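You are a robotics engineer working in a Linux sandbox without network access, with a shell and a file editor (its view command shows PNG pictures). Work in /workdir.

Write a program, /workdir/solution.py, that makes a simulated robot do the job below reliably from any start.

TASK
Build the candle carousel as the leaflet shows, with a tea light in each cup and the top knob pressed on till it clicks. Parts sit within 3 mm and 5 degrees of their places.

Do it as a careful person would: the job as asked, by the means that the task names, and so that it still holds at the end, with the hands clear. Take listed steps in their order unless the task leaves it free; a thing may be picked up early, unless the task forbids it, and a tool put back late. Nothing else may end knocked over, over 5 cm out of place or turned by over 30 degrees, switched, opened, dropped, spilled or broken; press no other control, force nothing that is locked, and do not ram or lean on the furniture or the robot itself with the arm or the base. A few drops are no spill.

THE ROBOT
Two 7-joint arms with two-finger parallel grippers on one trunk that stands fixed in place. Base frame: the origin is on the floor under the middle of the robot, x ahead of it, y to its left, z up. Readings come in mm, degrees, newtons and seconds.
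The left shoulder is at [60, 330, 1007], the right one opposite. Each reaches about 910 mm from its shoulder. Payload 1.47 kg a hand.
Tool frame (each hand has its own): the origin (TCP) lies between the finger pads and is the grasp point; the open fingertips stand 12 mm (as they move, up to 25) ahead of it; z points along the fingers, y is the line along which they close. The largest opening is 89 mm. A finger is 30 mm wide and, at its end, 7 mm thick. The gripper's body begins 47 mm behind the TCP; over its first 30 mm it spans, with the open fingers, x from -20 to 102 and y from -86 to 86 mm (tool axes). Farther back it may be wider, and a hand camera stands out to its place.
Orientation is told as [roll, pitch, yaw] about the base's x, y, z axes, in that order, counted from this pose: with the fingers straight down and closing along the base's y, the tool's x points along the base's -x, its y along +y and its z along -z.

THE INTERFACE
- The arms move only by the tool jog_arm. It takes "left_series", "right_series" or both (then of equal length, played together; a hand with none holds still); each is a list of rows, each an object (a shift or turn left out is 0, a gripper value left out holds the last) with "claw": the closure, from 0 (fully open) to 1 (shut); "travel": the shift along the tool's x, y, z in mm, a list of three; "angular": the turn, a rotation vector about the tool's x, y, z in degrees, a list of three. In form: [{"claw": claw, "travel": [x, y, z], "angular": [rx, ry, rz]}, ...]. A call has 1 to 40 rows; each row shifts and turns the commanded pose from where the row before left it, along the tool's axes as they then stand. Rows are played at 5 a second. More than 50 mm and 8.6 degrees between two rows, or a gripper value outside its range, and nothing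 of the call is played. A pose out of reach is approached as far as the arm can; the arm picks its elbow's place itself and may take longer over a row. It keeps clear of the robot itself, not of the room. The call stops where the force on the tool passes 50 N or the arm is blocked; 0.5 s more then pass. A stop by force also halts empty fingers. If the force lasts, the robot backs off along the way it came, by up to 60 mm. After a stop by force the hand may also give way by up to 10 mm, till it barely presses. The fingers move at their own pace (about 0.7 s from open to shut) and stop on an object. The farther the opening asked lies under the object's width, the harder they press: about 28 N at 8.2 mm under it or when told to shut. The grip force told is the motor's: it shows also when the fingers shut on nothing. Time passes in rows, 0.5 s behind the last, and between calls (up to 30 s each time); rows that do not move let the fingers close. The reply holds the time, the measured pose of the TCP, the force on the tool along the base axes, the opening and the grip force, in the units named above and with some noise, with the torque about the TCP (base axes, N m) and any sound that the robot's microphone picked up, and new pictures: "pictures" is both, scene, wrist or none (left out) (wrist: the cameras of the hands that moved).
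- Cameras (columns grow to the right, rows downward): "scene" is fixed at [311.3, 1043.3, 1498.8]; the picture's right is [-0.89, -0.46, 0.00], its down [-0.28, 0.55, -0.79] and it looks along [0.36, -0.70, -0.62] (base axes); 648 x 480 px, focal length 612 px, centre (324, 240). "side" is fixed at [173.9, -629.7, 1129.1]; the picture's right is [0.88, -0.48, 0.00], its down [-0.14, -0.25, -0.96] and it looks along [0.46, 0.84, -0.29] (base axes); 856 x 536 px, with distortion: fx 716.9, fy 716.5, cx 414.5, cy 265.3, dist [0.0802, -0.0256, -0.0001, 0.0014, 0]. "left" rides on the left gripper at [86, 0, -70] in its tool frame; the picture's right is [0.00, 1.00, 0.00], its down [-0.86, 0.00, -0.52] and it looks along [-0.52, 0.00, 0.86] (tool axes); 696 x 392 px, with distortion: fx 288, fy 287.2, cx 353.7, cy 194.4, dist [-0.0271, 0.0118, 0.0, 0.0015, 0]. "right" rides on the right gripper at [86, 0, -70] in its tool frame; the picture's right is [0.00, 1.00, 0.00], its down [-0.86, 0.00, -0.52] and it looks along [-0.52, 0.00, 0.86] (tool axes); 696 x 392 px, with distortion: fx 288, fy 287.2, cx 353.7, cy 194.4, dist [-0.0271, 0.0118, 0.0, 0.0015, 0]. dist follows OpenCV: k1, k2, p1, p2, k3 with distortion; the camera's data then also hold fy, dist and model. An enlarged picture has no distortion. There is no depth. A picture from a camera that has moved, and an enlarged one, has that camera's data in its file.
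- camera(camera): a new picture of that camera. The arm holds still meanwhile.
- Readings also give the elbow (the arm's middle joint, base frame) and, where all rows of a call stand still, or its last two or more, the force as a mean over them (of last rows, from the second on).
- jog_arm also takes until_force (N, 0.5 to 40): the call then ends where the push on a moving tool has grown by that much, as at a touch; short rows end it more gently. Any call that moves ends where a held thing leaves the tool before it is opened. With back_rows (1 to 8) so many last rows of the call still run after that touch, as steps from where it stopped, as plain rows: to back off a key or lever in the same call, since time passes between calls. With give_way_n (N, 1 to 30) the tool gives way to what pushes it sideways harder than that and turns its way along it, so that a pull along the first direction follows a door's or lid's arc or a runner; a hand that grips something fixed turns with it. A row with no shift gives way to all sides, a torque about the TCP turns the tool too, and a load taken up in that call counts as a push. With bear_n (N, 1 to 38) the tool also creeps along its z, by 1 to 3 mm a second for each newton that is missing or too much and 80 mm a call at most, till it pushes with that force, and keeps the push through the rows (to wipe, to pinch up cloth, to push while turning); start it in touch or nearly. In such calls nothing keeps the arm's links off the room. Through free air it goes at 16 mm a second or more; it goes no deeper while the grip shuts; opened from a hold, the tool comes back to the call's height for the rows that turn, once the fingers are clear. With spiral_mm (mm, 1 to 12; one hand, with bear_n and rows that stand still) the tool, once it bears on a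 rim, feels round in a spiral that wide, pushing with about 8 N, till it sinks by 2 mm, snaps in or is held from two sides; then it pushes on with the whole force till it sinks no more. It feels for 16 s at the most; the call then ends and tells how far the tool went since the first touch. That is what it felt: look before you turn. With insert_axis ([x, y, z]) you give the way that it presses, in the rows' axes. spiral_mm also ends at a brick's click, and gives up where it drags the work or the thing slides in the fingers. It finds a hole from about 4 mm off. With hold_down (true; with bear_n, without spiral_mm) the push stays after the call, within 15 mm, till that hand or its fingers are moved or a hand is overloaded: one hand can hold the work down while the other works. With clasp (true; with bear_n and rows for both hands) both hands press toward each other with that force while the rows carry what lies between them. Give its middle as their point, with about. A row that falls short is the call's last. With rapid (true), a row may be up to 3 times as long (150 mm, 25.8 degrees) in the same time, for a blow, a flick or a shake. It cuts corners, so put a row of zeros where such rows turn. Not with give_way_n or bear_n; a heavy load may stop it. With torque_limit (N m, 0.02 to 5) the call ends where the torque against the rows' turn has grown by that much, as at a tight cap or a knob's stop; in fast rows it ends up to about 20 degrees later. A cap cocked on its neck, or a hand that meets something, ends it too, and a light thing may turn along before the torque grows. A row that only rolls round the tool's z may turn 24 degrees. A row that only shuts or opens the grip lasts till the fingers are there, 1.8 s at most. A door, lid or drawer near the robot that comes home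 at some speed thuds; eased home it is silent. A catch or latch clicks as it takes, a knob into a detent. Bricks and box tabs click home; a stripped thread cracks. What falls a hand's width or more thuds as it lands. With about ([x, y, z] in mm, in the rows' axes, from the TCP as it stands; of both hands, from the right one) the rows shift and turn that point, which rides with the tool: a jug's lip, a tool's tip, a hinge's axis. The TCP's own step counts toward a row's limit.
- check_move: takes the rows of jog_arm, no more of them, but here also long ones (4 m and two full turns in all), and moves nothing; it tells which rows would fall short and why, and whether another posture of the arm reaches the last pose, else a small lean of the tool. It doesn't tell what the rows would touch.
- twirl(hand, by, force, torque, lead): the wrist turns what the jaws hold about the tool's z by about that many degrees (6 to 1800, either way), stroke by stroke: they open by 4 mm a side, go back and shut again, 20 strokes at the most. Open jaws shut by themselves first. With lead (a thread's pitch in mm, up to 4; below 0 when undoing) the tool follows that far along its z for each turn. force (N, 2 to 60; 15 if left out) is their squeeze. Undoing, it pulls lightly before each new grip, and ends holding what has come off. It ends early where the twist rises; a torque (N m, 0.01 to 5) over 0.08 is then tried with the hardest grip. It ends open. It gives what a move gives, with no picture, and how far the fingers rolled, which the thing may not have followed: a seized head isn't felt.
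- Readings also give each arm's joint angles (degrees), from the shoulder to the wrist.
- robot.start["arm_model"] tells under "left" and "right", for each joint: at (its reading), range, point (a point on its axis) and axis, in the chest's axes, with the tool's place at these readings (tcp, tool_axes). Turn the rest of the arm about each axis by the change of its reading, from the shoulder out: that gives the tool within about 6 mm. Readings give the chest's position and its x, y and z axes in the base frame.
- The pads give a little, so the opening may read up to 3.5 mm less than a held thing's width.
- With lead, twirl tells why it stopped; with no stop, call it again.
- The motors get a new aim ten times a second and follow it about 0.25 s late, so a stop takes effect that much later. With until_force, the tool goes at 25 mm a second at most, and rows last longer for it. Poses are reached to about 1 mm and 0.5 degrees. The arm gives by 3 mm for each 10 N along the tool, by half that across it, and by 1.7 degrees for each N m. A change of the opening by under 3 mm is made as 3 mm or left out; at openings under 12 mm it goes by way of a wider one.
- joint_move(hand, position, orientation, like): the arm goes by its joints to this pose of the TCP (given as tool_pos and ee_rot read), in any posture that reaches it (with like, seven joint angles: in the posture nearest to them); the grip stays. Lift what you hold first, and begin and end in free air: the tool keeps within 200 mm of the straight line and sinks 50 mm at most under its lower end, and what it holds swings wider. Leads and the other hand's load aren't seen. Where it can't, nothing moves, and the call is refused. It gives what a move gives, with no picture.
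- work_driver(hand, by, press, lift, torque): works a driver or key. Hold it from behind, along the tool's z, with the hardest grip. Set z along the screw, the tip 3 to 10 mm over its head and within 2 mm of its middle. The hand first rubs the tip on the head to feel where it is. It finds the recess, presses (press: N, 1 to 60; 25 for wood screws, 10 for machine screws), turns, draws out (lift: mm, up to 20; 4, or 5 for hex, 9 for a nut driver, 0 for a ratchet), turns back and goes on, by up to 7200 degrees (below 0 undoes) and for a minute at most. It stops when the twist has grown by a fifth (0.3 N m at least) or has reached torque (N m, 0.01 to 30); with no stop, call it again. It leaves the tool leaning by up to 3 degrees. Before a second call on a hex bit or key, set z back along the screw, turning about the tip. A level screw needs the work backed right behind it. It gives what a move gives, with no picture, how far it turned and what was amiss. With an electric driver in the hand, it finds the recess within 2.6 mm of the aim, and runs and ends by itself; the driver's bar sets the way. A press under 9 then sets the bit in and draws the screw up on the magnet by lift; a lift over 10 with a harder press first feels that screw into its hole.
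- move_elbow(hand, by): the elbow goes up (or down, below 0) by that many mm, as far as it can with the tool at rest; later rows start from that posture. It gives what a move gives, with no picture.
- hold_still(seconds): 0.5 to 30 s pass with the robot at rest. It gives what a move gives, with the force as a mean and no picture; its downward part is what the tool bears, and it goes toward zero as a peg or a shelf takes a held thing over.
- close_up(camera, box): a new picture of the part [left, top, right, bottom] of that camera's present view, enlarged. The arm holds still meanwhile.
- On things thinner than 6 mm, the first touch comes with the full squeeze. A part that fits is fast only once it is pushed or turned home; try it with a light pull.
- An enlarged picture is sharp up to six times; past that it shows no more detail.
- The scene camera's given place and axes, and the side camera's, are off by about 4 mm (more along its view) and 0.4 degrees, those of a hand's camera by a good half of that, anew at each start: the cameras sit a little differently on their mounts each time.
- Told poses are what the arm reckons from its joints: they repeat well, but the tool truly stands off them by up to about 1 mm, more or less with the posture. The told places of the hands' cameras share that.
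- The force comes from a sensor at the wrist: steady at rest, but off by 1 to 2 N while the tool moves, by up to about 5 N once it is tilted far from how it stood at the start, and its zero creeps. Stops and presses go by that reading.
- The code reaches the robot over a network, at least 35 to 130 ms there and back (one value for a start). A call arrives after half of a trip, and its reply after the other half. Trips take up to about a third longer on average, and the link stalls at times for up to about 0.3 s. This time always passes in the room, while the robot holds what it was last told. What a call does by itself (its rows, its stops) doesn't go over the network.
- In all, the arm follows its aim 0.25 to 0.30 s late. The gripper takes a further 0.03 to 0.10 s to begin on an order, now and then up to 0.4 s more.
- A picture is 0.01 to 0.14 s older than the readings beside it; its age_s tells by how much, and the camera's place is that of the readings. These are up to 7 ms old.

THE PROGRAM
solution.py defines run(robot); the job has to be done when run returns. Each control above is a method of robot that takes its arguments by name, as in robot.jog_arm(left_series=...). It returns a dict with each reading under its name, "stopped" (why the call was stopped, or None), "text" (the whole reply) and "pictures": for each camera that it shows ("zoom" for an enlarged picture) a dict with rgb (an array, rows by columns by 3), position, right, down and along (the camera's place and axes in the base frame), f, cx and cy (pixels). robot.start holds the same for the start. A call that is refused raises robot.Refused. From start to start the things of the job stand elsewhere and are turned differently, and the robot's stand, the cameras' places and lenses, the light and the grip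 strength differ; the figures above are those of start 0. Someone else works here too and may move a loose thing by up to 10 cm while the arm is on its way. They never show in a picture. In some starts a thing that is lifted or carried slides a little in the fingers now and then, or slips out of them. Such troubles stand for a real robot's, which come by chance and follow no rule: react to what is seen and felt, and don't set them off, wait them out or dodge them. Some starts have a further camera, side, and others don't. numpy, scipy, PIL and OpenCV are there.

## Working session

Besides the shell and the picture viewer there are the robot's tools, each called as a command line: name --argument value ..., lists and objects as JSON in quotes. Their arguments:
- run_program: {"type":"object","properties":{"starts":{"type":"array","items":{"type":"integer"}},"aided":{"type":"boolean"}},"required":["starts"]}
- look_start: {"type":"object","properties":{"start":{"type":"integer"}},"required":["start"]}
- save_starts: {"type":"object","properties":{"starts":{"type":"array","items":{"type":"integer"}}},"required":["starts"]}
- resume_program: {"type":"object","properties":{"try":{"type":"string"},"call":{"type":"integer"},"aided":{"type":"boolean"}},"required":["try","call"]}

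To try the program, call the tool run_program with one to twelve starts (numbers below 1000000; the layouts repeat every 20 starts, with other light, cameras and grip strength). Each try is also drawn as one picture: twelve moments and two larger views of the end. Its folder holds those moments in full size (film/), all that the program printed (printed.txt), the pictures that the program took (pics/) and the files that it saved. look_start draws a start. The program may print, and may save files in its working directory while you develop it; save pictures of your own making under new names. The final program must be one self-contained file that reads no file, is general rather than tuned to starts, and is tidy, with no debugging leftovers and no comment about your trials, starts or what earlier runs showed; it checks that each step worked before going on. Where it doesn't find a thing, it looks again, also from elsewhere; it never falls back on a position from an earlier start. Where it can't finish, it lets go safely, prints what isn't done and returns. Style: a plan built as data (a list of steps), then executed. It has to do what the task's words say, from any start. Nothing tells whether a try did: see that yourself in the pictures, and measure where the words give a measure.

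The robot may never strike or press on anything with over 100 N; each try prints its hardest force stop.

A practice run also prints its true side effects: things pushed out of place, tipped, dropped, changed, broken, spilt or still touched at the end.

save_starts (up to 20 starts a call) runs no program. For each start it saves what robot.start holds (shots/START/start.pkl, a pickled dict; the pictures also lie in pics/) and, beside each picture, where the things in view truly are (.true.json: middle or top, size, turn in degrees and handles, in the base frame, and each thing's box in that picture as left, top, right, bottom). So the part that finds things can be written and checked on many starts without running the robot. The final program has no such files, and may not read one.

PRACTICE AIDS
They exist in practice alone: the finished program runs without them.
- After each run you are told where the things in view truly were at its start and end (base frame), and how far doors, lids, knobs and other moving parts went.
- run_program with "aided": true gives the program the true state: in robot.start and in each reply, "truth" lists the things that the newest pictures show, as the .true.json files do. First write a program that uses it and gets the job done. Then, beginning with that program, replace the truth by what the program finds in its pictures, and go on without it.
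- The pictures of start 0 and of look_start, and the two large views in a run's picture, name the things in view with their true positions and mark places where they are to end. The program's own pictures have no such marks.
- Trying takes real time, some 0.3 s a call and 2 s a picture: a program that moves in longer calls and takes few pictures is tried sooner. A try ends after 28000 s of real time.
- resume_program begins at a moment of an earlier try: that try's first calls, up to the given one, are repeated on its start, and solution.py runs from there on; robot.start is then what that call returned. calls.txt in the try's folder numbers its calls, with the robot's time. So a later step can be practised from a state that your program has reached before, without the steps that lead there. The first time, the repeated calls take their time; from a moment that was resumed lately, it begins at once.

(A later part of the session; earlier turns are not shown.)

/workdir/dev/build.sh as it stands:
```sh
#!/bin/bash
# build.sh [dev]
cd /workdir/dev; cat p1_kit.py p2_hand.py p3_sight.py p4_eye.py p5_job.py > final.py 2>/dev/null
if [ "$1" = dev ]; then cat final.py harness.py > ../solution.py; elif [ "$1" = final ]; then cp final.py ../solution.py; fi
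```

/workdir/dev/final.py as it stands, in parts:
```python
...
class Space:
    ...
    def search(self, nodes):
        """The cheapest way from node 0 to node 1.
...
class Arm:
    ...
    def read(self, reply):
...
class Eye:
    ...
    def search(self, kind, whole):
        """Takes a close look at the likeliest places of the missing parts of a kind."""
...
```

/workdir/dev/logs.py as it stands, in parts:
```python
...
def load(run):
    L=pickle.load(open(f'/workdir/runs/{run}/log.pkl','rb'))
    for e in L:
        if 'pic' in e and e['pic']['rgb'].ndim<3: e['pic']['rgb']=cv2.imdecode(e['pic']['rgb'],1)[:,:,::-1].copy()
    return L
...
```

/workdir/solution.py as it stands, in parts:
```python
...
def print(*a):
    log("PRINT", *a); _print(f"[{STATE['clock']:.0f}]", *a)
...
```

View /tmp/a.png

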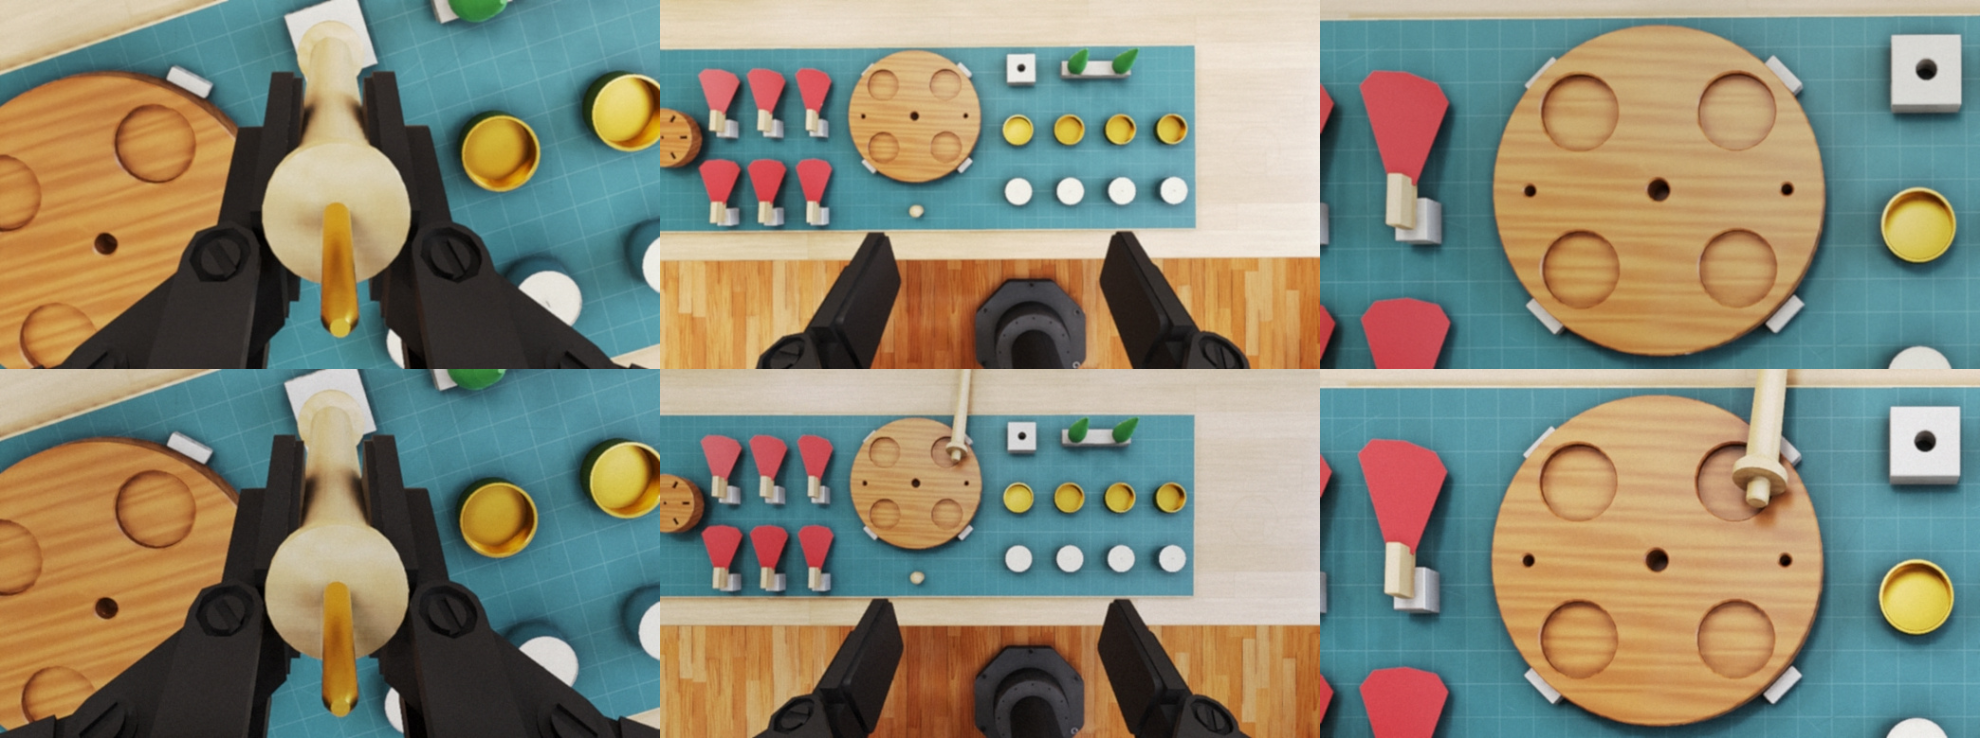

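View /workdir/runs/025_start64/film.png

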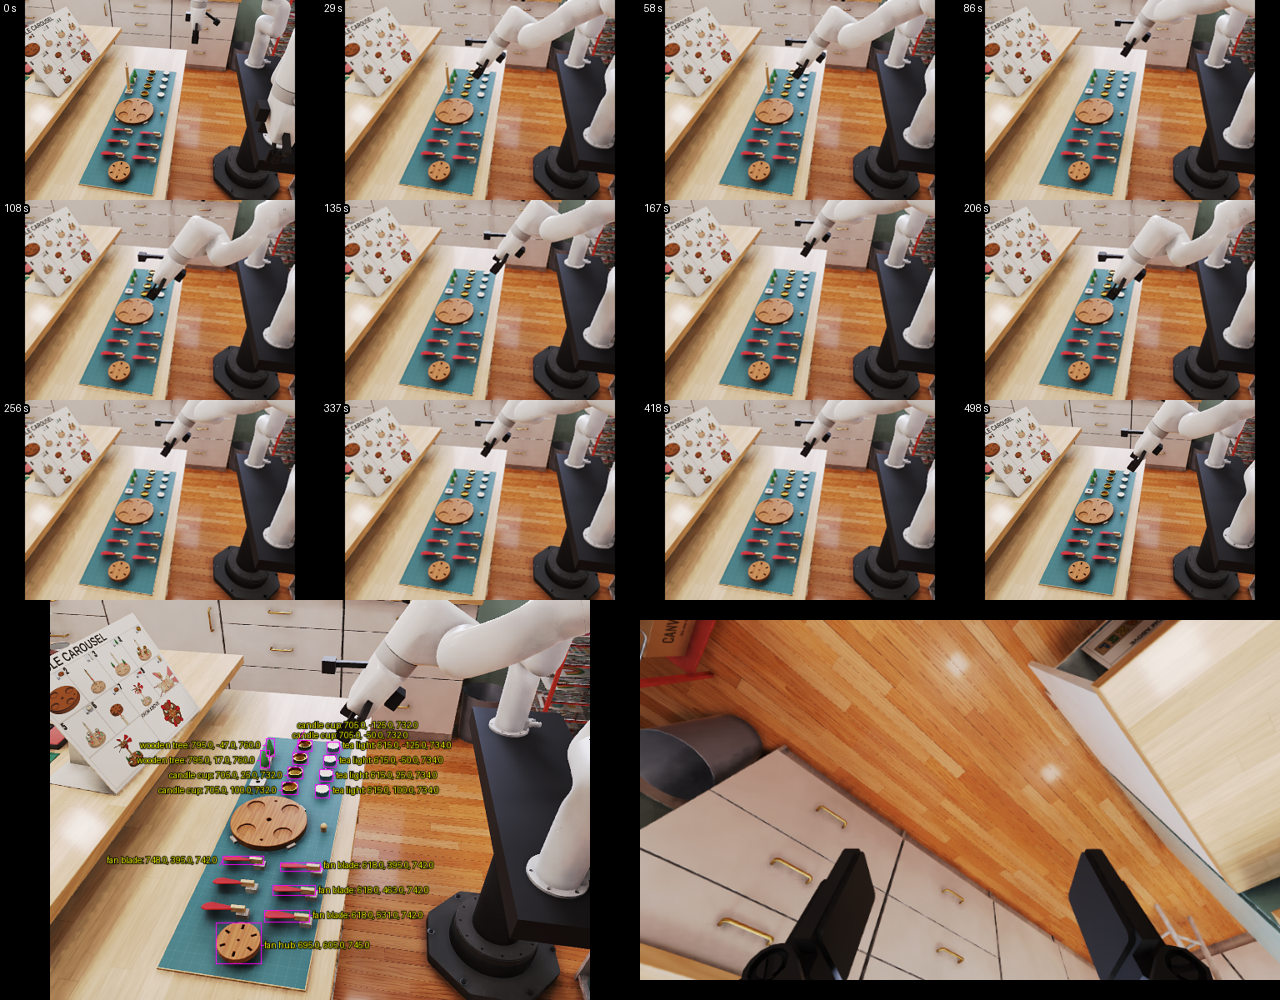

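```bash
cd /workdir/runs; grep -l "not seen in the hand\|left the tool" */out.txt | wc -l; grep -h "PRINT" 02[1-9]*/out.txt 03[37]*/out.txt | grep -v "carousel is built" | sed 's/^\[[^]]*\] PRINT //; s/ [0-9]*:/:/; s/row [0-9]*/row N/' | cut -c1-110 | sort | uniq -c | sort -rn | head -30
```

```text
11
      7 fit knob: the knob is not between the fingers
      7 fit cup: the cup is not between the fingers
      6 fit blade: no blade is found that the hand has room to take
      5 fit post: no post is found that the hand has room to take
      5 fit post: no post is found that the hand can reach and take
      5 fit cup: no cup is found that the hand has room to take
      4 fit tea light: stopped in row N (left hand): the held thing left the tool; the commanded pose is now the measu
      4 fit cup: the cup is no longer where it was
      3 fit tea light: the tea light is not between the fingers
      3 fit tea light: the tea light is no longer where it was
      2 fit post: stopped in row N (left hand): the held thing left the tool; the commanded pose is now the measured o
      2 fit knob: no knob is found that the hand has room to take
      2 Not done: fit post 1, fit tree 1, fit tree 2, fit cup 1, fit cup 2, fit cup 3, fit cup 4, fit tea light 1, fit
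      1 fit knob: the knob is no longer where it was
      1 fit knob: stopped in row N (left hand): the held thing left the tool; the commanded pose is now the measured o
      1 Not done: fit knob 1, press knob 1, inspect, withdraw
      1 Not done: fit cup 4, fit tea light 1, fit tea light 2, fit tea light 3, fit tea light 4, fit hub 1, fit blade 
      1 Not done: fit blade 6, fit knob 1, press knob 1, inspect, withdraw
```

```bash
cd /workdir/dev && ./build.sh final && cd .. && cmp solution.py dev/final.py && python -c "import ast,sys; ast.parse(open('solution.py').read()); print('ok')" && grep -n "open(\|pickle\|truth\|TODO\|debug" solution.py; md5sum solution.py; awk 'length>100' solution.py | wc -l
```

```text
ok
eeaf2974937c26e2ed50ff9518b68f04  solution.py
0
```

run_program --starts '[112,113,114,115,116,117,118,119,120,121,122,123]'

```text
start 112: the program ran to its end; ended at 836 s after 592 calls; force stops 0; side effects: none; picture: runs/038_start112/film.png
truly, at the start (base frame, mm): carousel post middle [795.0, 95.0, 823.0], turned -90.0 degrees; wooden tree middle [795.0, 17.0, 760.0], turned -90.0 degrees; wooden tree middle [795.0, -47.0, 760.0], turned -90.0 degrees; candle cup middle [705.0, 100.0, 732.0], turned -90.0 degrees; tea light middle [615.0, 100.0, 734.0], turned -90.0 degrees; candle cup middle [705.0, 25.0, 732.0], turned -90.0 degrees; tea light middle [615.0, 25.0, 734.0], turned -90.0 degrees; candle cup middle [705.0, -50.0, 732.0], turned -90.0 degrees; tea light middle [615.0, -50.0, 734.0], turned -90.0 degrees; candle cup middle [705.0, -125.0, 732.0], turned -90.0 degrees; tea light middle [615.0, -125.0, 734.0], turned -90.0 degrees; fan hub middle [695.0, 605.0, 745.0], turned -90.0 degrees; fan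 blade middle [618.0, 395.0, 742.0], turned 0.0 degrees; fan blade middle [618.0, 463.0, 742.0], turned 0.0 degrees; fan blade middle [618.0, 531.0, 742.0], turned 0.0 degrees; fan blade middle [748.0, 395.0, 742.0], turned 0.0 degrees
truly, at the end (base frame, mm): carousel post middle [725.0, 249.0, 827.0], turned -79.0 degrees; wooden tree middle [725.0, 175.0, 766.0], turned -52.0 degrees; wooden tree middle [725.0, 324.0, 766.0], turned -83.0 degrees; candle cup middle [771.0, 205.0, 745.0], turned 35.0 degrees; tea light middle [772.0, 205.0, 748.0], turned 6.0 degrees; candle cup middle [770.0, 294.0, 745.0], turned -54.0 degrees; tea light middle [771.0, 294.0, 748.0], turned -144.0 degrees; candle cup middle [681.0, 204.0, 745.0], turned -62.0 degrees; tea light middle [682.0, 204.0, 748.0], turned -40.0 degrees; candle cup middle [681.0, 295.0, 745.0], turned -38.0 degrees; tea light middle [681.0, 294.0, 748.0], turned -56.0 degrees; fan hub middle [725.0, 249.0, 906.0], turned -147.0 degrees; fan blade middle [664.0, 280.0, 915.0], turned 153.0 degrees; fan blade middle [668.0, 212.0, 915.0], turned -147.0 degrees; fan blade middle [722.0, 318.0, 915.0], turned 93.0 degrees; fan blade middle [786.0, 218.0, 915.0], turned -27.0 degrees
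The carousel is built, and its knob has clicked.

start 113: the program ran to its end; ended at 856 s after 592 calls; force stops 0; side effects: none; picture: runs/038_start113/film.png
truly, at the start (base frame, mm): carousel post middle [795.0, 95.0, 823.0], turned -90.0 degrees; wooden tree middle [795.0, 17.0, 760.0], turned -90.0 degrees; wooden tree middle [795.0, -47.0, 760.0], turned -90.0 degrees; candle cup middle [705.0, 100.0, 732.0], turned -90.0 degrees; tea light middle [615.0, 100.0, 734.0], turned -90.0 degrees; candle cup middle [705.0, 25.0, 732.0], turned -90.0 degrees; tea light middle [615.0, 25.0, 734.0], turned -90.0 degrees; candle cup middle [705.0, -50.0, 732.0], turned -90.0 degrees; tea light middle [615.0, -50.0, 734.0], turned -90.0 degrees; candle cup middle [705.0, -125.0, 732.0], turned -90.0 degrees; tea light middle [615.0, -125.0, 734.0], turned -90.0 degrees; fan hub middle [695.0, 605.0, 745.0], turned -90.0 degrees; fan blade middle [618.0, 395.0, 742.0], turned 0.0 degrees; fan blade middle [618.0, 463.0, 742.0], turned 0.0 degrees; fan blade middle [618.0, 531.0, 742.0], turned 0.0 degrees; fan blade middle [748.0, 395.0, 742.0], turned 0.0 degrees
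truly, at the end (base frame, mm): carousel post middle [725.0, 250.0, 827.0], turned -78.0 degrees; wooden tree middle [725.0, 176.0, 766.0], turned -52.0 degrees; wooden tree middle [725.0, 325.0, 766.0], turned -84.0 degrees; candle cup middle [771.0, 204.0, 745.0], turned 30.0 degrees; tea light middle [771.0, 205.0, 748.0], turned 3.0 degrees; candle cup middle [771.0, 295.0, 745.0], turned -56.0 degrees; tea light middle [771.0, 294.0, 748.0], turned -149.0 degrees; candle cup middle [681.0, 205.0, 745.0], turned -45.0 degrees; tea light middle [681.0, 206.0, 748.0], turned -40.0 degrees; candle cup middle [681.0, 296.0, 745.0], turned -35.0 degrees; tea light middle [682.0, 295.0, 748.0], turned -57.0 degrees; fan hub middle [725.0, 250.0, 906.0], turned -149.0 degrees; fan blade middle [665.0, 283.0, 915.0], turned 151.0 degrees; fan blade middle [667.0, 214.0, 915.0], turned -149.0 degrees; fan blade middle [724.0, 318.0, 915.0], turned 91.0 degrees; fan blade middle [785.0, 217.0, 915.0], turned -29.0 degrees
The carousel is built, and its knob has clicked.

start 114: the program ran to its end; ended at 879 s after 634 calls; force stops 0; side effects: none; picture: runs/038_start114/film.png
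truly, at the start (base frame, mm): carousel post middle [795.0, 95.0, 823.0], turned -90.0 degrees; wooden tree middle [795.0, 17.0, 760.0], turned -90.0 degrees; wooden tree middle [795.0, -47.0, 760.0], turned -90.0 degrees; candle cup middle [705.0, 100.0, 732.0], turned -90.0 degrees; tea light middle [615.0, 100.0, 734.0], turned -90.0 degrees; candle cup middle [705.0, 25.0, 732.0], turned -90.0 degrees; tea light middle [615.0, 25.0, 734.0], turned -90.0 degrees; candle cup middle [705.0, -50.0, 732.0], turned -90.0 degrees; tea light middle [615.0, -50.0, 734.0], turned -90.0 degrees; candle cup middle [705.0, -125.0, 732.0], turned -90.0 degrees; tea light middle [615.0, -125.0, 734.0], turned -90.0 degrees; fan hub middle [695.0, 605.0, 745.0], turned -90.0 degrees; fan blade middle [618.0, 395.0, 742.0], turned 0.0 degrees; fan blade middle [618.0, 463.0, 742.0], turned 0.0 degrees; fan blade middle [618.0, 531.0, 742.0], turned 0.0 degrees; fan blade middle [748.0, 395.0, 742.0], turned 0.0 degrees
truly, at the end (base frame, mm): carousel post middle [726.0, 250.0, 827.0], turned -79.0 degrees; wooden tree middle [725.0, 176.0, 766.0], turned -52.0 degrees; wooden tree middle [726.0, 324.0, 766.0], turned -79.0 degrees; candle cup middle [771.0, 205.0, 745.0], turned -1.0 degrees; tea light middle [772.0, 206.0, 748.0], turned 3.0 degrees; candle cup middle [771.0, 295.0, 745.0], turned -56.0 degrees; tea light middle [771.0, 294.0, 748.0], turned -149.0 degrees; candle cup middle [681.0, 205.0, 745.0], turned -63.0 degrees; tea light middle [682.0, 205.0, 748.0], turned -40.0 degrees; candle cup middle [681.0, 296.0, 745.0], turned -38.0 degrees; tea light middle [682.0, 295.0, 748.0], turned -59.0 degrees; fan hub middle [726.0, 250.0, 906.0], turned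 -147.0 degrees; fan blade middle [665.0, 281.0, 915.0], turned 153.0 degrees; fan blade middle [668.0, 213.0, 915.0], turned -147.0 degrees; fan blade middle [723.0, 318.0, 915.0], turned 93.0 degrees; fan blade middle [787.0, 218.0, 915.0], turned -27.0 degrees
fit cup 1: the cup is not between the fingers
The carousel is built, and its knob has clicked.

start 115: the program ran to its end; ended at 861 s after 592 calls; force stops 0; side effects: none; picture: runs/038_start115/film.png
truly, at the start (base frame, mm): carousel post middle [795.0, 95.0, 823.0], turned -90.0 degrees; wooden tree middle [795.0, 17.0, 760.0], turned -90.0 degrees; wooden tree middle [795.0, -47.0, 760.0], turned -90.0 degrees; candle cup middle [705.0, 100.0, 732.0], turned -90.0 degrees; tea light middle [615.0, 100.0, 734.0], turned -90.0 degrees; candle cup middle [705.0, 25.0, 732.0], turned -90.0 degrees; tea light middle [615.0, 25.0, 734.0], turned -90.0 degrees; candle cup middle [705.0, -50.0, 732.0], turned -90.0 degrees; tea light middle [615.0, -50.0, 734.0], turned -90.0 degrees; candle cup middle [705.0, -125.0, 732.0], turned -90.0 degrees; tea light middle [615.0, -125.0, 734.0], turned -90.0 degrees; fan hub middle [695.0, 605.0, 745.0], turned -90.0 degrees; fan blade middle [618.0, 395.0, 742.0], turned 0.0 degrees; fan blade middle [618.0, 463.0, 742.0], turned 0.0 degrees; fan blade middle [618.0, 531.0, 742.0], turned 0.0 degrees; fan blade middle [748.0, 395.0, 742.0], turned 0.0 degrees
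truly, at the end (base frame, mm): carousel post middle [726.0, 250.0, 827.0], turned -79.0 degrees; wooden tree middle [725.0, 176.0, 766.0], turned -52.0 degrees; wooden tree middle [726.0, 325.0, 766.0], turned -83.0 degrees; candle cup middle [771.0, 205.0, 745.0], turned 31.0 degrees; tea light middle [771.0, 206.0, 748.0], turned 2.0 degrees; candle cup middle [771.0, 295.0, 745.0], turned -52.0 degrees; tea light middle [772.0, 295.0, 748.0], turned -48.0 degrees; candle cup middle [681.0, 205.0, 745.0], turned -63.0 degrees; tea light middle [681.0, 205.0, 748.0], turned -40.0 degrees; candle cup middle [681.0, 296.0, 745.0], turned -39.0 degrees; tea light middle [681.0, 295.0, 748.0], turned -67.0 degrees; fan hub middle [726.0, 250.0, 906.0], turned -148.0 degrees; fan blade middle [665.0, 283.0, 915.0], turned 152.0 degrees; fan blade middle [667.0, 215.0, 915.0], turned -148.0 degrees; fan blade middle [724.0, 319.0, 915.0], turned 92.0 degrees; fan blade middle [786.0, 218.0, 915.0], turned -28.0 degrees
The carousel is built, and its knob has clicked.

start 116: the program ran to its end; ended at 847 s after 593 calls; force stops 0; side effects: none; picture: runs/038_start116/film.png
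truly, at the start (base frame, mm): carousel post middle [795.0, 95.0, 823.0], turned -90.0 degrees; wooden tree middle [795.0, 17.0, 760.0], turned -90.0 degrees; wooden tree middle [795.0, -47.0, 760.0], turned -90.0 degrees; candle cup middle [705.0, 100.0, 732.0], turned -90.0 degrees; tea light middle [615.0, 100.0, 734.0], turned -90.0 degrees; candle cup middle [705.0, 25.0, 732.0], turned -90.0 degrees; tea light middle [615.0, 25.0, 734.0], turned -90.0 degrees; candle cup middle [705.0, -50.0, 732.0], turned -90.0 degrees; tea light middle [615.0, -50.0, 734.0], turned -90.0 degrees; candle cup middle [705.0, -125.0, 732.0], turned -90.0 degrees; tea light middle [615.0, -125.0, 734.0], turned -90.0 degrees; fan hub middle [695.0, 605.0, 745.0], turned -90.0 degrees; fan blade middle [618.0, 395.0, 742.0], turned 0.0 degrees; fan blade middle [618.0, 463.0, 742.0], turned 0.0 degrees; fan blade middle [618.0, 531.0, 742.0], turned 0.0 degrees; fan blade middle [748.0, 395.0, 742.0], turned 0.0 degrees
truly, at the end (base frame, mm): carousel post middle [725.0, 250.0, 827.0], turned -79.0 degrees; wooden tree middle [726.0, 176.0, 766.0], turned -56.0 degrees; wooden tree middle [725.0, 325.0, 766.0], turned -83.0 degrees; candle cup middle [771.0, 206.0, 745.0], turned 31.0 degrees; tea light middle [771.0, 206.0, 748.0], turned 3.0 degrees; candle cup middle [771.0, 296.0, 745.0], turned -57.0 degrees; tea light middle [772.0, 296.0, 748.0], turned -48.0 degrees; candle cup middle [681.0, 205.0, 745.0], turned -62.0 degrees; tea light middle [682.0, 205.0, 748.0], turned -40.0 degrees; candle cup middle [681.0, 295.0, 745.0], turned -39.0 degrees; tea light middle [682.0, 295.0, 748.0], turned -66.0 degrees; fan hub middle [725.0, 250.0, 906.0], turned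 -148.0 degrees; fan blade middle [665.0, 282.0, 915.0], turned 152.0 degrees; fan blade middle [667.0, 214.0, 915.0], turned -148.0 degrees; fan blade middle [723.0, 318.0, 915.0], turned 92.0 degrees; fan blade middle [786.0, 218.0, 915.0], turned -28.0 degrees
The carousel is built, and its knob has clicked.

start 117: the program ran to its end; ended at 880 s after 630 calls; force stops 0; side effects: none; picture: runs/038_start117/film.png
truly, at the start (base frame, mm): carousel post middle [795.0, 95.0, 823.0], turned -90.0 degrees; wooden tree middle [795.0, 17.0, 760.0], turned -90.0 degrees; wooden tree middle [795.0, -47.0, 760.0], turned -90.0 degrees; candle cup middle [705.0, 100.0, 732.0], turned -90.0 degrees; tea light middle [615.0, 100.0, 734.0], turned -90.0 degrees; candle cup middle [705.0, 25.0, 732.0], turned -90.0 degrees; tea light middle [615.0, 25.0, 734.0], turned -90.0 degrees; candle cup middle [705.0, -50.0, 732.0], turned -90.0 degrees; tea light middle [615.0, -50.0, 734.0], turned -90.0 degrees; candle cup middle [705.0, -125.0, 732.0], turned -90.0 degrees; tea light middle [615.0, -125.0, 734.0], turned -90.0 degrees; fan hub middle [695.0, 605.0, 745.0], turned -90.0 degrees; fan blade middle [618.0, 395.0, 742.0], turned 0.0 degrees; fan blade middle [618.0, 463.0, 742.0], turned 0.0 degrees; fan blade middle [618.0, 531.0, 742.0], turned 0.0 degrees; fan blade middle [748.0, 395.0, 742.0], turned 0.0 degrees
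truly, at the end (base frame, mm): carousel post middle [726.0, 250.0, 827.0], turned -79.0 degrees; wooden tree middle [726.0, 176.0, 766.0], turned -52.0 degrees; wooden tree middle [725.0, 324.0, 766.0], turned -83.0 degrees; candle cup middle [771.0, 205.0, 745.0], turned 31.0 degrees; tea light middle [771.0, 205.0, 748.0], turned 3.0 degrees; candle cup middle [771.0, 295.0, 745.0], turned -56.0 degrees; tea light middle [771.0, 294.0, 748.0], turned -144.0 degrees; candle cup middle [681.0, 204.0, 745.0], turned -57.0 degrees; tea light middle [681.0, 205.0, 748.0], turned -31.0 degrees; candle cup middle [681.0, 295.0, 745.0], turned -39.0 degrees; tea light middle [682.0, 295.0, 748.0], turned -65.0 degrees; fan hub middle [726.0, 250.0, 906.0], turned -146.0 degrees; fan blade middle [664.0, 280.0, 915.0], turned 154.0 degrees; fan blade middle [669.0, 212.0, 915.0], turned -146.0 degrees; fan blade middle [721.0, 318.0, 915.0], turned 94.0 degrees; fan blade middle [787.0, 220.0, 915.0], turned -26.0 degrees
fit tea light 3: stopped in row 7 (left hand): the held thing left the tool; the commanded pose is now the measured one
The carousel is built, and its knob has clicked.

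start 118: the program ran to its end; ended at 874 s after 618 calls; force stops 0; side effects: none; picture: runs/038_start118/film.png
truly, at the start (base frame, mm): carousel post middle [795.0, 95.0, 823.0], turned -90.0 degrees; wooden tree middle [795.0, 17.0, 760.0], turned -90.0 degrees; wooden tree middle [795.0, -47.0, 760.0], turned -90.0 degrees; candle cup middle [705.0, 100.0, 732.0], turned -90.0 degrees; tea light middle [615.0, 100.0, 734.0], turned -90.0 degrees; candle cup middle [705.0, 25.0, 732.0], turned -90.0 degrees; tea light middle [615.0, 25.0, 734.0], turned -90.0 degrees; candle cup middle [705.0, -50.0, 732.0], turned -90.0 degrees; tea light middle [615.0, -50.0, 734.0], turned -90.0 degrees; candle cup middle [705.0, -125.0, 732.0], turned -90.0 degrees; tea light middle [615.0, -125.0, 734.0], turned -90.0 degrees; fan hub middle [695.0, 605.0, 745.0], turned -90.0 degrees; fan blade middle [618.0, 395.0, 742.0], turned 0.0 degrees; fan blade middle [618.0, 463.0, 742.0], turned 0.0 degrees; fan blade middle [618.0, 531.0, 742.0], turned 0.0 degrees; fan blade middle [748.0, 395.0, 742.0], turned 0.0 degrees
truly, at the end (base frame, mm): carousel post middle [725.0, 250.0, 827.0], turned -79.0 degrees; wooden tree middle [725.0, 175.0, 766.0], turned -52.0 degrees; wooden tree middle [725.0, 324.0, 766.0], turned -83.0 degrees; candle cup middle [771.0, 204.0, 745.0], turned 31.0 degrees; tea light middle [771.0, 205.0, 748.0], turned 8.0 degrees; candle cup middle [680.0, 204.0, 745.0], turned -118.0 degrees; tea light middle [770.0, 293.0, 748.0], turned -148.0 degrees; candle cup middle [770.0, 294.0, 745.0], turned -142.0 degrees; tea light middle [681.0, 203.0, 748.0], turned -40.0 degrees; candle cup middle [681.0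, 295.0, 745.0], turned -38.0 degrees; tea light middle [681.0, 295.0, 748.0], turned -64.0 degrees; fan hub middle [725.0, 249.0, 906.0], turned -148.0 degrees; fan blade middle [665.0, 282.0, 915.0], turned 152.0 degrees; fan blade middle [667.0, 214.0, 915.0], turned -148.0 degrees; fan blade middle [723.0, 318.0, 915.0], turned 92.0 degrees; fan blade middle [785.0, 217.0, 915.0], turned -28.0 degrees
fit cup 2: the cup is no longer where it was
The carousel is built, and its knob has clicked.

start 119: the program ran to its end; ended at 852 s after 595 calls; force stops 0; side effects: none; picture: runs/038_start119/film.png
truly, at the start (base frame, mm): carousel post middle [795.0, 95.0, 823.0], turned -90.0 degrees; wooden tree middle [795.0, 17.0, 760.0], turned -90.0 degrees; wooden tree middle [795.0, -47.0, 760.0], turned -90.0 degrees; candle cup middle [705.0, 100.0, 732.0], turned -90.0 degrees; tea light middle [615.0, 100.0, 734.0], turned -90.0 degrees; candle cup middle [705.0, 25.0, 732.0], turned -90.0 degrees; tea light middle [615.0, 25.0, 734.0], turned -90.0 degrees; candle cup middle [705.0, -50.0, 732.0], turned -90.0 degrees; tea light middle [615.0, -50.0, 734.0], turned -90.0 degrees; candle cup middle [705.0, -125.0, 732.0], turned -90.0 degrees; tea light middle [615.0, -125.0, 734.0], turned -90.0 degrees; fan hub middle [695.0, 605.0, 745.0], turned -90.0 degrees; fan blade middle [618.0, 395.0, 742.0], turned 0.0 degrees; fan blade middle [618.0, 463.0, 742.0], turned 0.0 degrees; fan blade middle [618.0, 531.0, 742.0], turned 0.0 degrees; fan blade middle [748.0, 395.0, 742.0], turned 0.0 degrees
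truly, at the end (base frame, mm): carousel post middle [726.0, 250.0, 827.0], turned -79.0 degrees; wooden tree middle [726.0, 176.0, 766.0], turned -60.0 degrees; wooden tree middle [725.0, 324.0, 766.0], turned -79.0 degrees; candle cup middle [771.0, 205.0, 745.0], turned 30.0 degrees; tea light middle [772.0, 206.0, 748.0], turned 3.0 degrees; candle cup middle [771.0, 295.0, 745.0], turned -144.0 degrees; tea light middle [771.0, 295.0, 748.0], turned -48.0 degrees; candle cup middle [681.0, 205.0, 745.0], turned -59.0 degrees; tea light middle [682.0, 205.0, 748.0], turned -40.0 degrees; candle cup middle [681.0, 295.0, 745.0], turned -39.0 degrees; tea light middle [682.0, 295.0, 748.0], turned -70.0 degrees; fan hub middle [726.0, 250.0, 906.0], turned -147.0 degrees; fan blade middle [665.0, 282.0, 915.0], turned 153.0 degrees; fan blade middle [668.0, 213.0, 915.0], turned -147.0 degrees; fan blade middle [722.0, 319.0, 915.0], turned 93.0 degrees; fan blade middle [787.0, 219.0, 915.0], turned -27.0 degrees
The carousel is built, and its knob has clicked.

start 120: the program ran to its end; ended at 884 s after 595 calls; force stops 0; side effects: none; picture: runs/038_start120/film.png
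truly, at the start (base frame, mm): carousel post middle [795.0, 95.0, 823.0], turned -90.0 degrees; wooden tree middle [795.0, 17.0, 760.0], turned -90.0 degrees; wooden tree middle [795.0, -47.0, 760.0], turned -90.0 degrees; candle cup middle [705.0, 100.0, 732.0], turned -90.0 degrees; tea light middle [615.0, 100.0, 734.0], turned -90.0 degrees; candle cup middle [705.0, 25.0, 732.0], turned -90.0 degrees; tea light middle [615.0, 25.0, 734.0], turned -90.0 degrees; candle cup middle [705.0, -50.0, 732.0], turned -90.0 degrees; tea light middle [615.0, -50.0, 734.0], turned -90.0 degrees; candle cup middle [705.0, -125.0, 732.0], turned -90.0 degrees; tea light middle [615.0, -125.0, 734.0], turned -90.0 degrees; fan hub middle [695.0, 605.0, 745.0], turned -90.0 degrees; fan blade middle [618.0, 395.0, 742.0], turned 0.0 degrees; fan blade middle [618.0, 463.0, 742.0], turned 0.0 degrees; fan blade middle [618.0, 531.0, 742.0], turned 0.0 degrees; fan blade middle [748.0, 395.0, 742.0], turned 0.0 degrees
truly, at the end (base frame, mm): carousel post middle [725.0, 250.0, 827.0], turned -79.0 degrees; wooden tree middle [725.0, 176.0, 766.0], turned -52.0 degrees; wooden tree middle [725.0, 324.0, 766.0], turned -83.0 degrees; candle cup middle [771.0, 204.0, 745.0], turned 32.0 degrees; tea light middle [771.0, 205.0, 748.0], turned 7.0 degrees; candle cup middle [771.0, 294.0, 745.0], turned -50.0 degrees; tea light middle [771.0, 293.0, 748.0], turned -144.0 degrees; candle cup middle [680.0, 205.0, 745.0], turned -63.0 degrees; tea light middle [681.0, 205.0, 748.0], turned -40.0 degrees; candle cup middle [681.0, 295.0, 745.0], turned -50.0 degrees; tea light middle [682.0, 295.0, 748.0], turned -74.0 degrees; fan hub middle [725.0, 249.0, 906.0], turned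 -147.0 degrees; fan blade middle [664.0, 280.0, 915.0], turned 153.0 degrees; fan blade middle [668.0, 212.0, 915.0], turned -147.0 degrees; fan blade middle [722.0, 318.0, 915.0], turned 93.0 degrees; fan blade middle [787.0, 219.0, 915.0], turned -27.0 degrees
The carousel is built, and its knob has clicked.

start 121: the program ran to its end; ended at 850 s after 593 calls; force stops 0; side effects: none; picture: runs/038_start121/film.png
truly, at the start (base frame, mm): carousel post middle [795.0, 95.0, 823.0], turned -90.0 degrees; wooden tree middle [795.0, 17.0, 760.0], turned -90.0 degrees; wooden tree middle [795.0, -47.0, 760.0], turned -90.0 degrees; candle cup middle [705.0, 100.0, 732.0], turned -90.0 degrees; tea light middle [615.0, 100.0, 734.0], turned -90.0 degrees; candle cup middle [705.0, 25.0, 732.0], turned -90.0 degrees; tea light middle [615.0, 25.0, 734.0], turned -90.0 degrees; candle cup middle [705.0, -50.0, 732.0], turned -90.0 degrees; tea light middle [615.0, -50.0, 734.0], turned -90.0 degrees; candle cup middle [705.0, -125.0, 732.0], turned -90.0 degrees; tea light middle [615.0, -125.0, 734.0], turned -90.0 degrees; fan hub middle [695.0, 605.0, 745.0], turned -90.0 degrees; fan blade middle [618.0, 395.0, 742.0], turned 0.0 degrees; fan blade middle [618.0, 463.0, 742.0], turned 0.0 degrees; fan blade middle [618.0, 531.0, 742.0], turned 0.0 degrees; fan blade middle [748.0, 395.0, 742.0], turned 0.0 degrees
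truly, at the end (base frame, mm): carousel post middle [725.0, 249.0, 827.0], turned -79.0 degrees; wooden tree middle [725.0, 175.0, 766.0], turned -52.0 degrees; wooden tree middle [725.0, 324.0, 766.0], turned -83.0 degrees; candle cup middle [771.0, 204.0, 745.0], turned 31.0 degrees; tea light middle [771.0, 204.0, 748.0], turned 3.0 degrees; candle cup middle [771.0, 294.0, 745.0], turned -124.0 degrees; tea light middle [771.0, 294.0, 748.0], turned -145.0 degrees; candle cup middle [681.0, 204.0, 745.0], turned -63.0 degrees; tea light middle [681.0, 204.0, 748.0], turned -40.0 degrees; candle cup middle [681.0, 295.0, 745.0], turned -39.0 degrees; tea light middle [681.0, 295.0, 748.0], turned -64.0 degrees; fan hub middle [725.0, 249.0, 906.0], turned -146.0 degrees; fan blade middle [663.0, 278.0, 915.0], turned 155.0 degrees; fan blade middle [669.0, 210.0, 915.0], turned -146.0 degrees; fan blade middle [720.0, 317.0, 915.0], turned 94.0 degrees; fan blade middle [787.0, 220.0, 915.0], turned -25.0 degrees
The carousel is built, and its knob has clicked.

start 122: the program ran to its end; ended at 911 s after 625 calls; force stops 0; side effects: none; picture: runs/038_start122/film.png
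truly, at the start (base frame, mm): carousel post middle [795.0, 95.0, 823.0], turned -90.0 degrees; wooden tree middle [795.0, 17.0, 760.0], turned -90.0 degrees; wooden tree middle [795.0, -47.0, 760.0], turned -90.0 degrees; candle cup middle [705.0, 100.0, 732.0], turned -90.0 degrees; tea light middle [615.0, 100.0, 734.0], turned -90.0 degrees; candle cup middle [705.0, 25.0, 732.0], turned -90.0 degrees; tea light middle [615.0, 25.0, 734.0], turned -90.0 degrees; candle cup middle [705.0, -50.0, 732.0], turned -90.0 degrees; tea light middle [615.0, -50.0, 734.0], turned -90.0 degrees; candle cup middle [705.0, -125.0, 732.0], turned -90.0 degrees; tea light middle [615.0, -125.0, 734.0], turned -90.0 degrees; fan hub middle [695.0, 605.0, 745.0], turned -90.0 degrees; fan blade middle [618.0, 395.0, 742.0], turned 0.0 degrees; fan blade middle [618.0, 463.0, 742.0], turned 0.0 degrees; fan blade middle [618.0, 531.0, 742.0], turned 0.0 degrees; fan blade middle [748.0, 395.0, 742.0], turned 0.0 degrees
truly, at the end (base frame, mm): carousel post middle [725.0, 251.0, 827.0], turned -79.0 degrees; wooden tree middle [725.0, 177.0, 766.0], turned -59.0 degrees; wooden tree middle [725.0, 325.0, 766.0], turned -84.0 degrees; candle cup middle [770.0, 205.0, 745.0], turned 31.0 degrees; tea light middle [771.0, 206.0, 748.0], turned 2.0 degrees; candle cup middle [771.0, 296.0, 745.0], turned -127.0 degrees; tea light middle [772.0, 296.0, 748.0], turned -53.0 degrees; candle cup middle [680.0, 206.0, 745.0], turned -62.0 degrees; tea light middle [681.0, 206.0, 748.0], turned -40.0 degrees; candle cup middle [681.0, 297.0, 745.0], turned -39.0 degrees; tea light middle [682.0, 297.0, 748.0], turned -56.0 degrees; fan hub middle [725.0, 251.0, 906.0], turned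 -147.0 degrees; fan blade middle [664.0, 282.0, 915.0], turned 153.0 degrees; fan blade middle [668.0, 213.0, 915.0], turned -147.0 degrees; fan blade middle [722.0, 319.0, 915.0], turned 93.0 degrees; fan blade middle [787.0, 220.0, 915.0], turned -27.0 degrees
fit cup 2: the cup is not between the fingers
The carousel is built, and its knob has clicked.

start 123: the program ran to its end; ended at 842 s after 591 calls; force stops 0; side effects: none; picture: runs/038_start123/film.png
truly, at the start (base frame, mm): carousel post middle [795.0, 95.0, 823.0], turned -90.0 degrees; wooden tree middle [795.0, 17.0, 760.0], turned -90.0 degrees; wooden tree middle [795.0, -47.0, 760.0], turned -90.0 degrees; candle cup middle [705.0, 100.0, 732.0], turned -90.0 degrees; tea light middle [615.0, 100.0, 734.0], turned -90.0 degrees; candle cup middle [705.0, 25.0, 732.0], turned -90.0 degrees; tea light middle [615.0, 25.0, 734.0], turned -90.0 degrees; candle cup middle [705.0, -50.0, 732.0], turned -90.0 degrees; tea light middle [615.0, -50.0, 734.0], turned -90.0 degrees; candle cup middle [705.0, -125.0, 732.0], turned -90.0 degrees; tea light middle [615.0, -125.0, 734.0], turned -90.0 degrees; fan hub middle [695.0, 605.0, 745.0], turned -90.0 degrees; fan blade middle [618.0, 395.0, 742.0], turned 0.0 degrees; fan blade middle [618.0, 463.0, 742.0], turned 0.0 degrees; fan blade middle [618.0, 531.0, 742.0], turned 0.0 degrees; fan blade middle [748.0, 395.0, 742.0], turned 0.0 degrees
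truly, at the end (base frame, mm): carousel post middle [725.0, 251.0, 827.0], turned -78.0 degrees; wooden tree middle [725.0, 176.0, 766.0], turned -52.0 degrees; wooden tree middle [725.0, 325.0, 766.0], turned -83.0 degrees; candle cup middle [771.0, 206.0, 745.0], turned 31.0 degrees; tea light middle [771.0, 206.0, 748.0], turned 2.0 degrees; candle cup middle [771.0, 295.0, 745.0], turned -56.0 degrees; tea light middle [770.0, 296.0, 748.0], turned -143.0 degrees; candle cup middle [681.0, 205.0, 745.0], turned -63.0 degrees; tea light middle [681.0, 205.0, 748.0], turned -40.0 degrees; candle cup middle [681.0, 296.0, 745.0], turned -38.0 degrees; tea light middle [681.0, 296.0, 748.0], turned -57.0 degrees; fan hub middle [725.0, 251.0, 906.0], turned -149.0 degrees; fan blade middle [665.0, 284.0, 915.0], turned 151.0 degrees; fan blade middle [667.0, 215.0, 915.0], turned -149.0 degrees; fan blade middle [724.0, 319.0, 915.0], turned 91.0 degrees; fan blade middle [785.0, 218.0, 915.0], turned -29.0 degrees
The carousel is built, and its knob has clicked.
```

```bash
cd /workdir/runs; ls 038_start112 038_start112/film; ls 038_start112/pics | tail -30 | tr '\n' ' '; python - <<'E'
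import cv2, glob, numpy as np
ims=[]
for s in range(112,124):
    f=sorted(glob.glob(f'038_start{s}/film/*'))
    im=cv2.imread(f'038_start{s}/film.png')[600:1000,0:640].copy()
    cv2.putText(im,str(s),(4,24),0,0.8,(255,255,255),2); ims.append(im)
cv2.imwrite('/tmp/a.png',np.vstack([np.hstack(ims[i:i+3]) for i in range(0,12,3)]))
E
```

```text
038_start112:
calls.txt
film
film.png
pics
printed.txt
solution.py

038_start112/film:
00_0s.png
01_48s.png
02_70s.png
03_107s.png
04_136s.png
05_202s.png
06_254s.png
07_367s.png
08_458s.png
09_630s.png
10_743s.png
11_836s.png
628_zoom.json 628_zoom.png 629_zoom.json 629_zoom.png 630_zoom.json 630_zoom.png 631_zoom.json 631_zoom.png 632_zoom.json 632_zoom.png 633_zoom.json 633_zoom.png 634_zoom.json 634_zoom.png 635_zoom.json 635_zoom.png 636_zoom.json 636_zoom.png 637_zoom.json 637_zoom.png 638_zoom.json 638_zoom.png 639_zoom.json 639_zoom.png 640_zoom.json 640_zoom.png 641_zoom.json 641_zoom.png 642_zoom.json 642_zoom.png 
```

View /tmp/a.png

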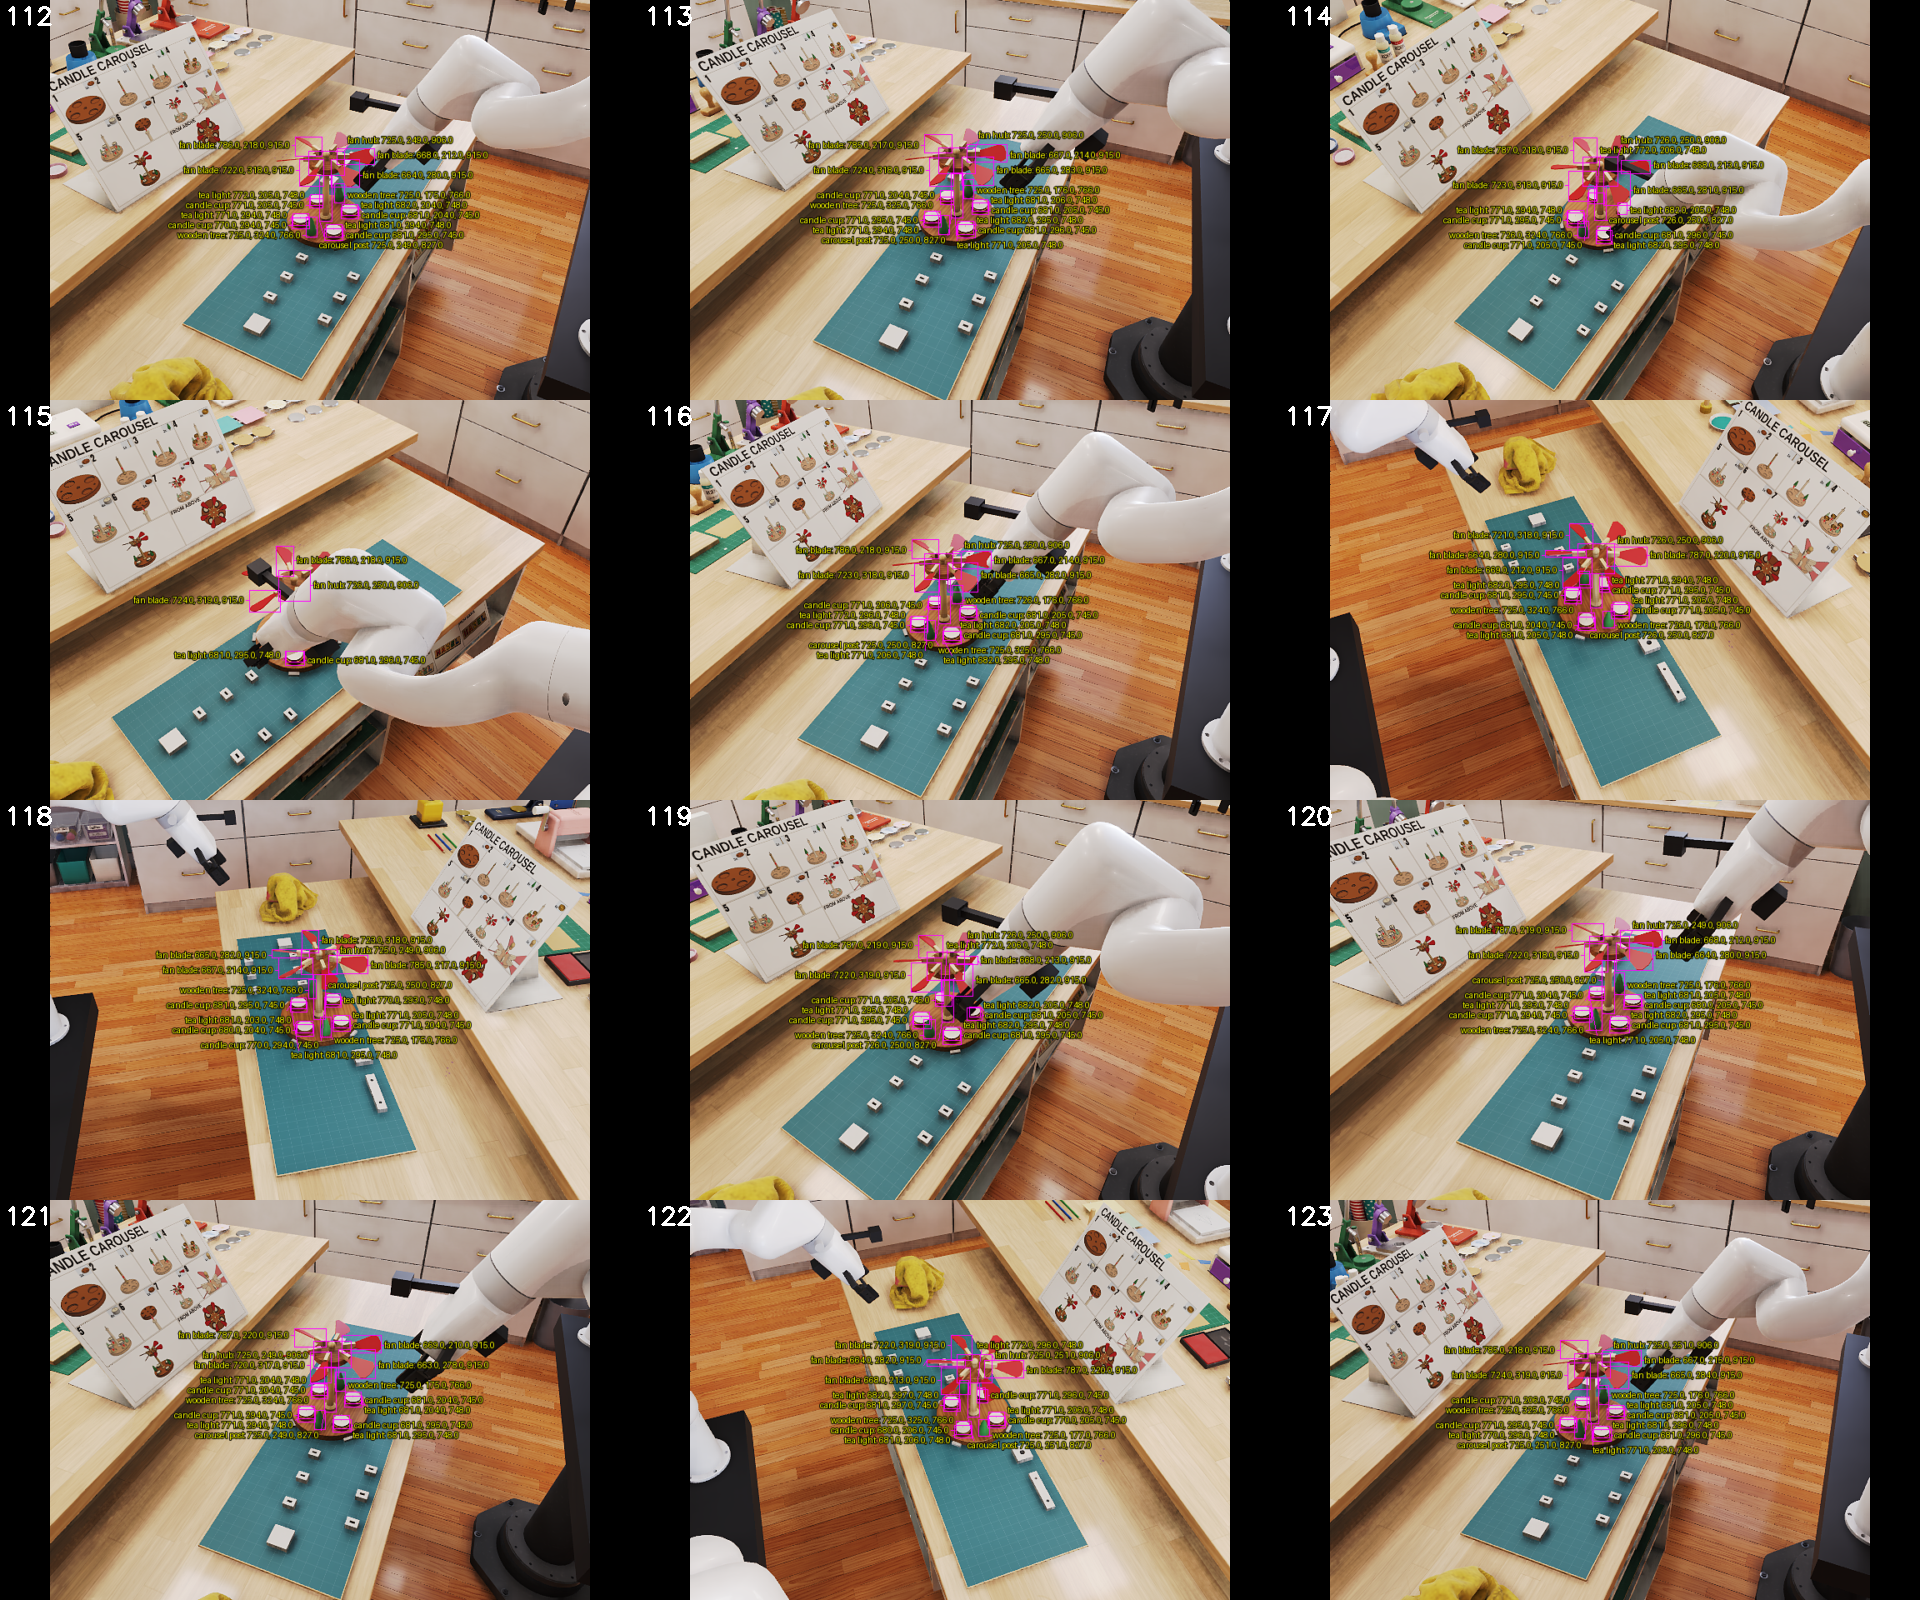

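```bash
cd /workdir/runs; python - <<'E'
import cv2, glob, json, numpy as np, re
ims=[]
for s in range(112,124):
    fs=sorted(glob.glob(f'038_start{s}/pics/*_zoom.json'), key=lambda f:int(re.search(r'/(\d+)_zoom',f)[1]))[-30:]
    js=[json.load(open(f)) for f in fs]
    last=np.array(js[-1]['position'])
    c=[(j['f'],f,j) for f,j in zip(fs,js) if np.linalg.norm(np.array(j['position'])-last)<3]
    f0,f,j=min(c,key=lambda t:t[0])
    im=cv2.imread(f.replace('.json','.png'))
    R=np.c_[j['right'],j['down'],j['along']]
    p=(np.array([725,250,880.])-j['position'])@R; u=np.array([j['cx'],j['cy']])+j['f']*p[:2]/p[2]
    r=j['f']*125/p[2]
    M=np.array([[240/r,0,240-u[0]*240/r],[0,240/r,240-u[1]*240/r]])
    im=cv2.warpAffine(im,M,(480,480),flags=cv2.INTER_CUBIC)
    cv2.putText(im,str(s),(4,24),0,0.8,(0,0,0),2); ims.append(im)
cv2.imwrite('/tmp/a.png',np.vstack([np.hstack(ims[i:i+4]) for i in range(0,12,4)]))
E
```

```text
(no output)
```

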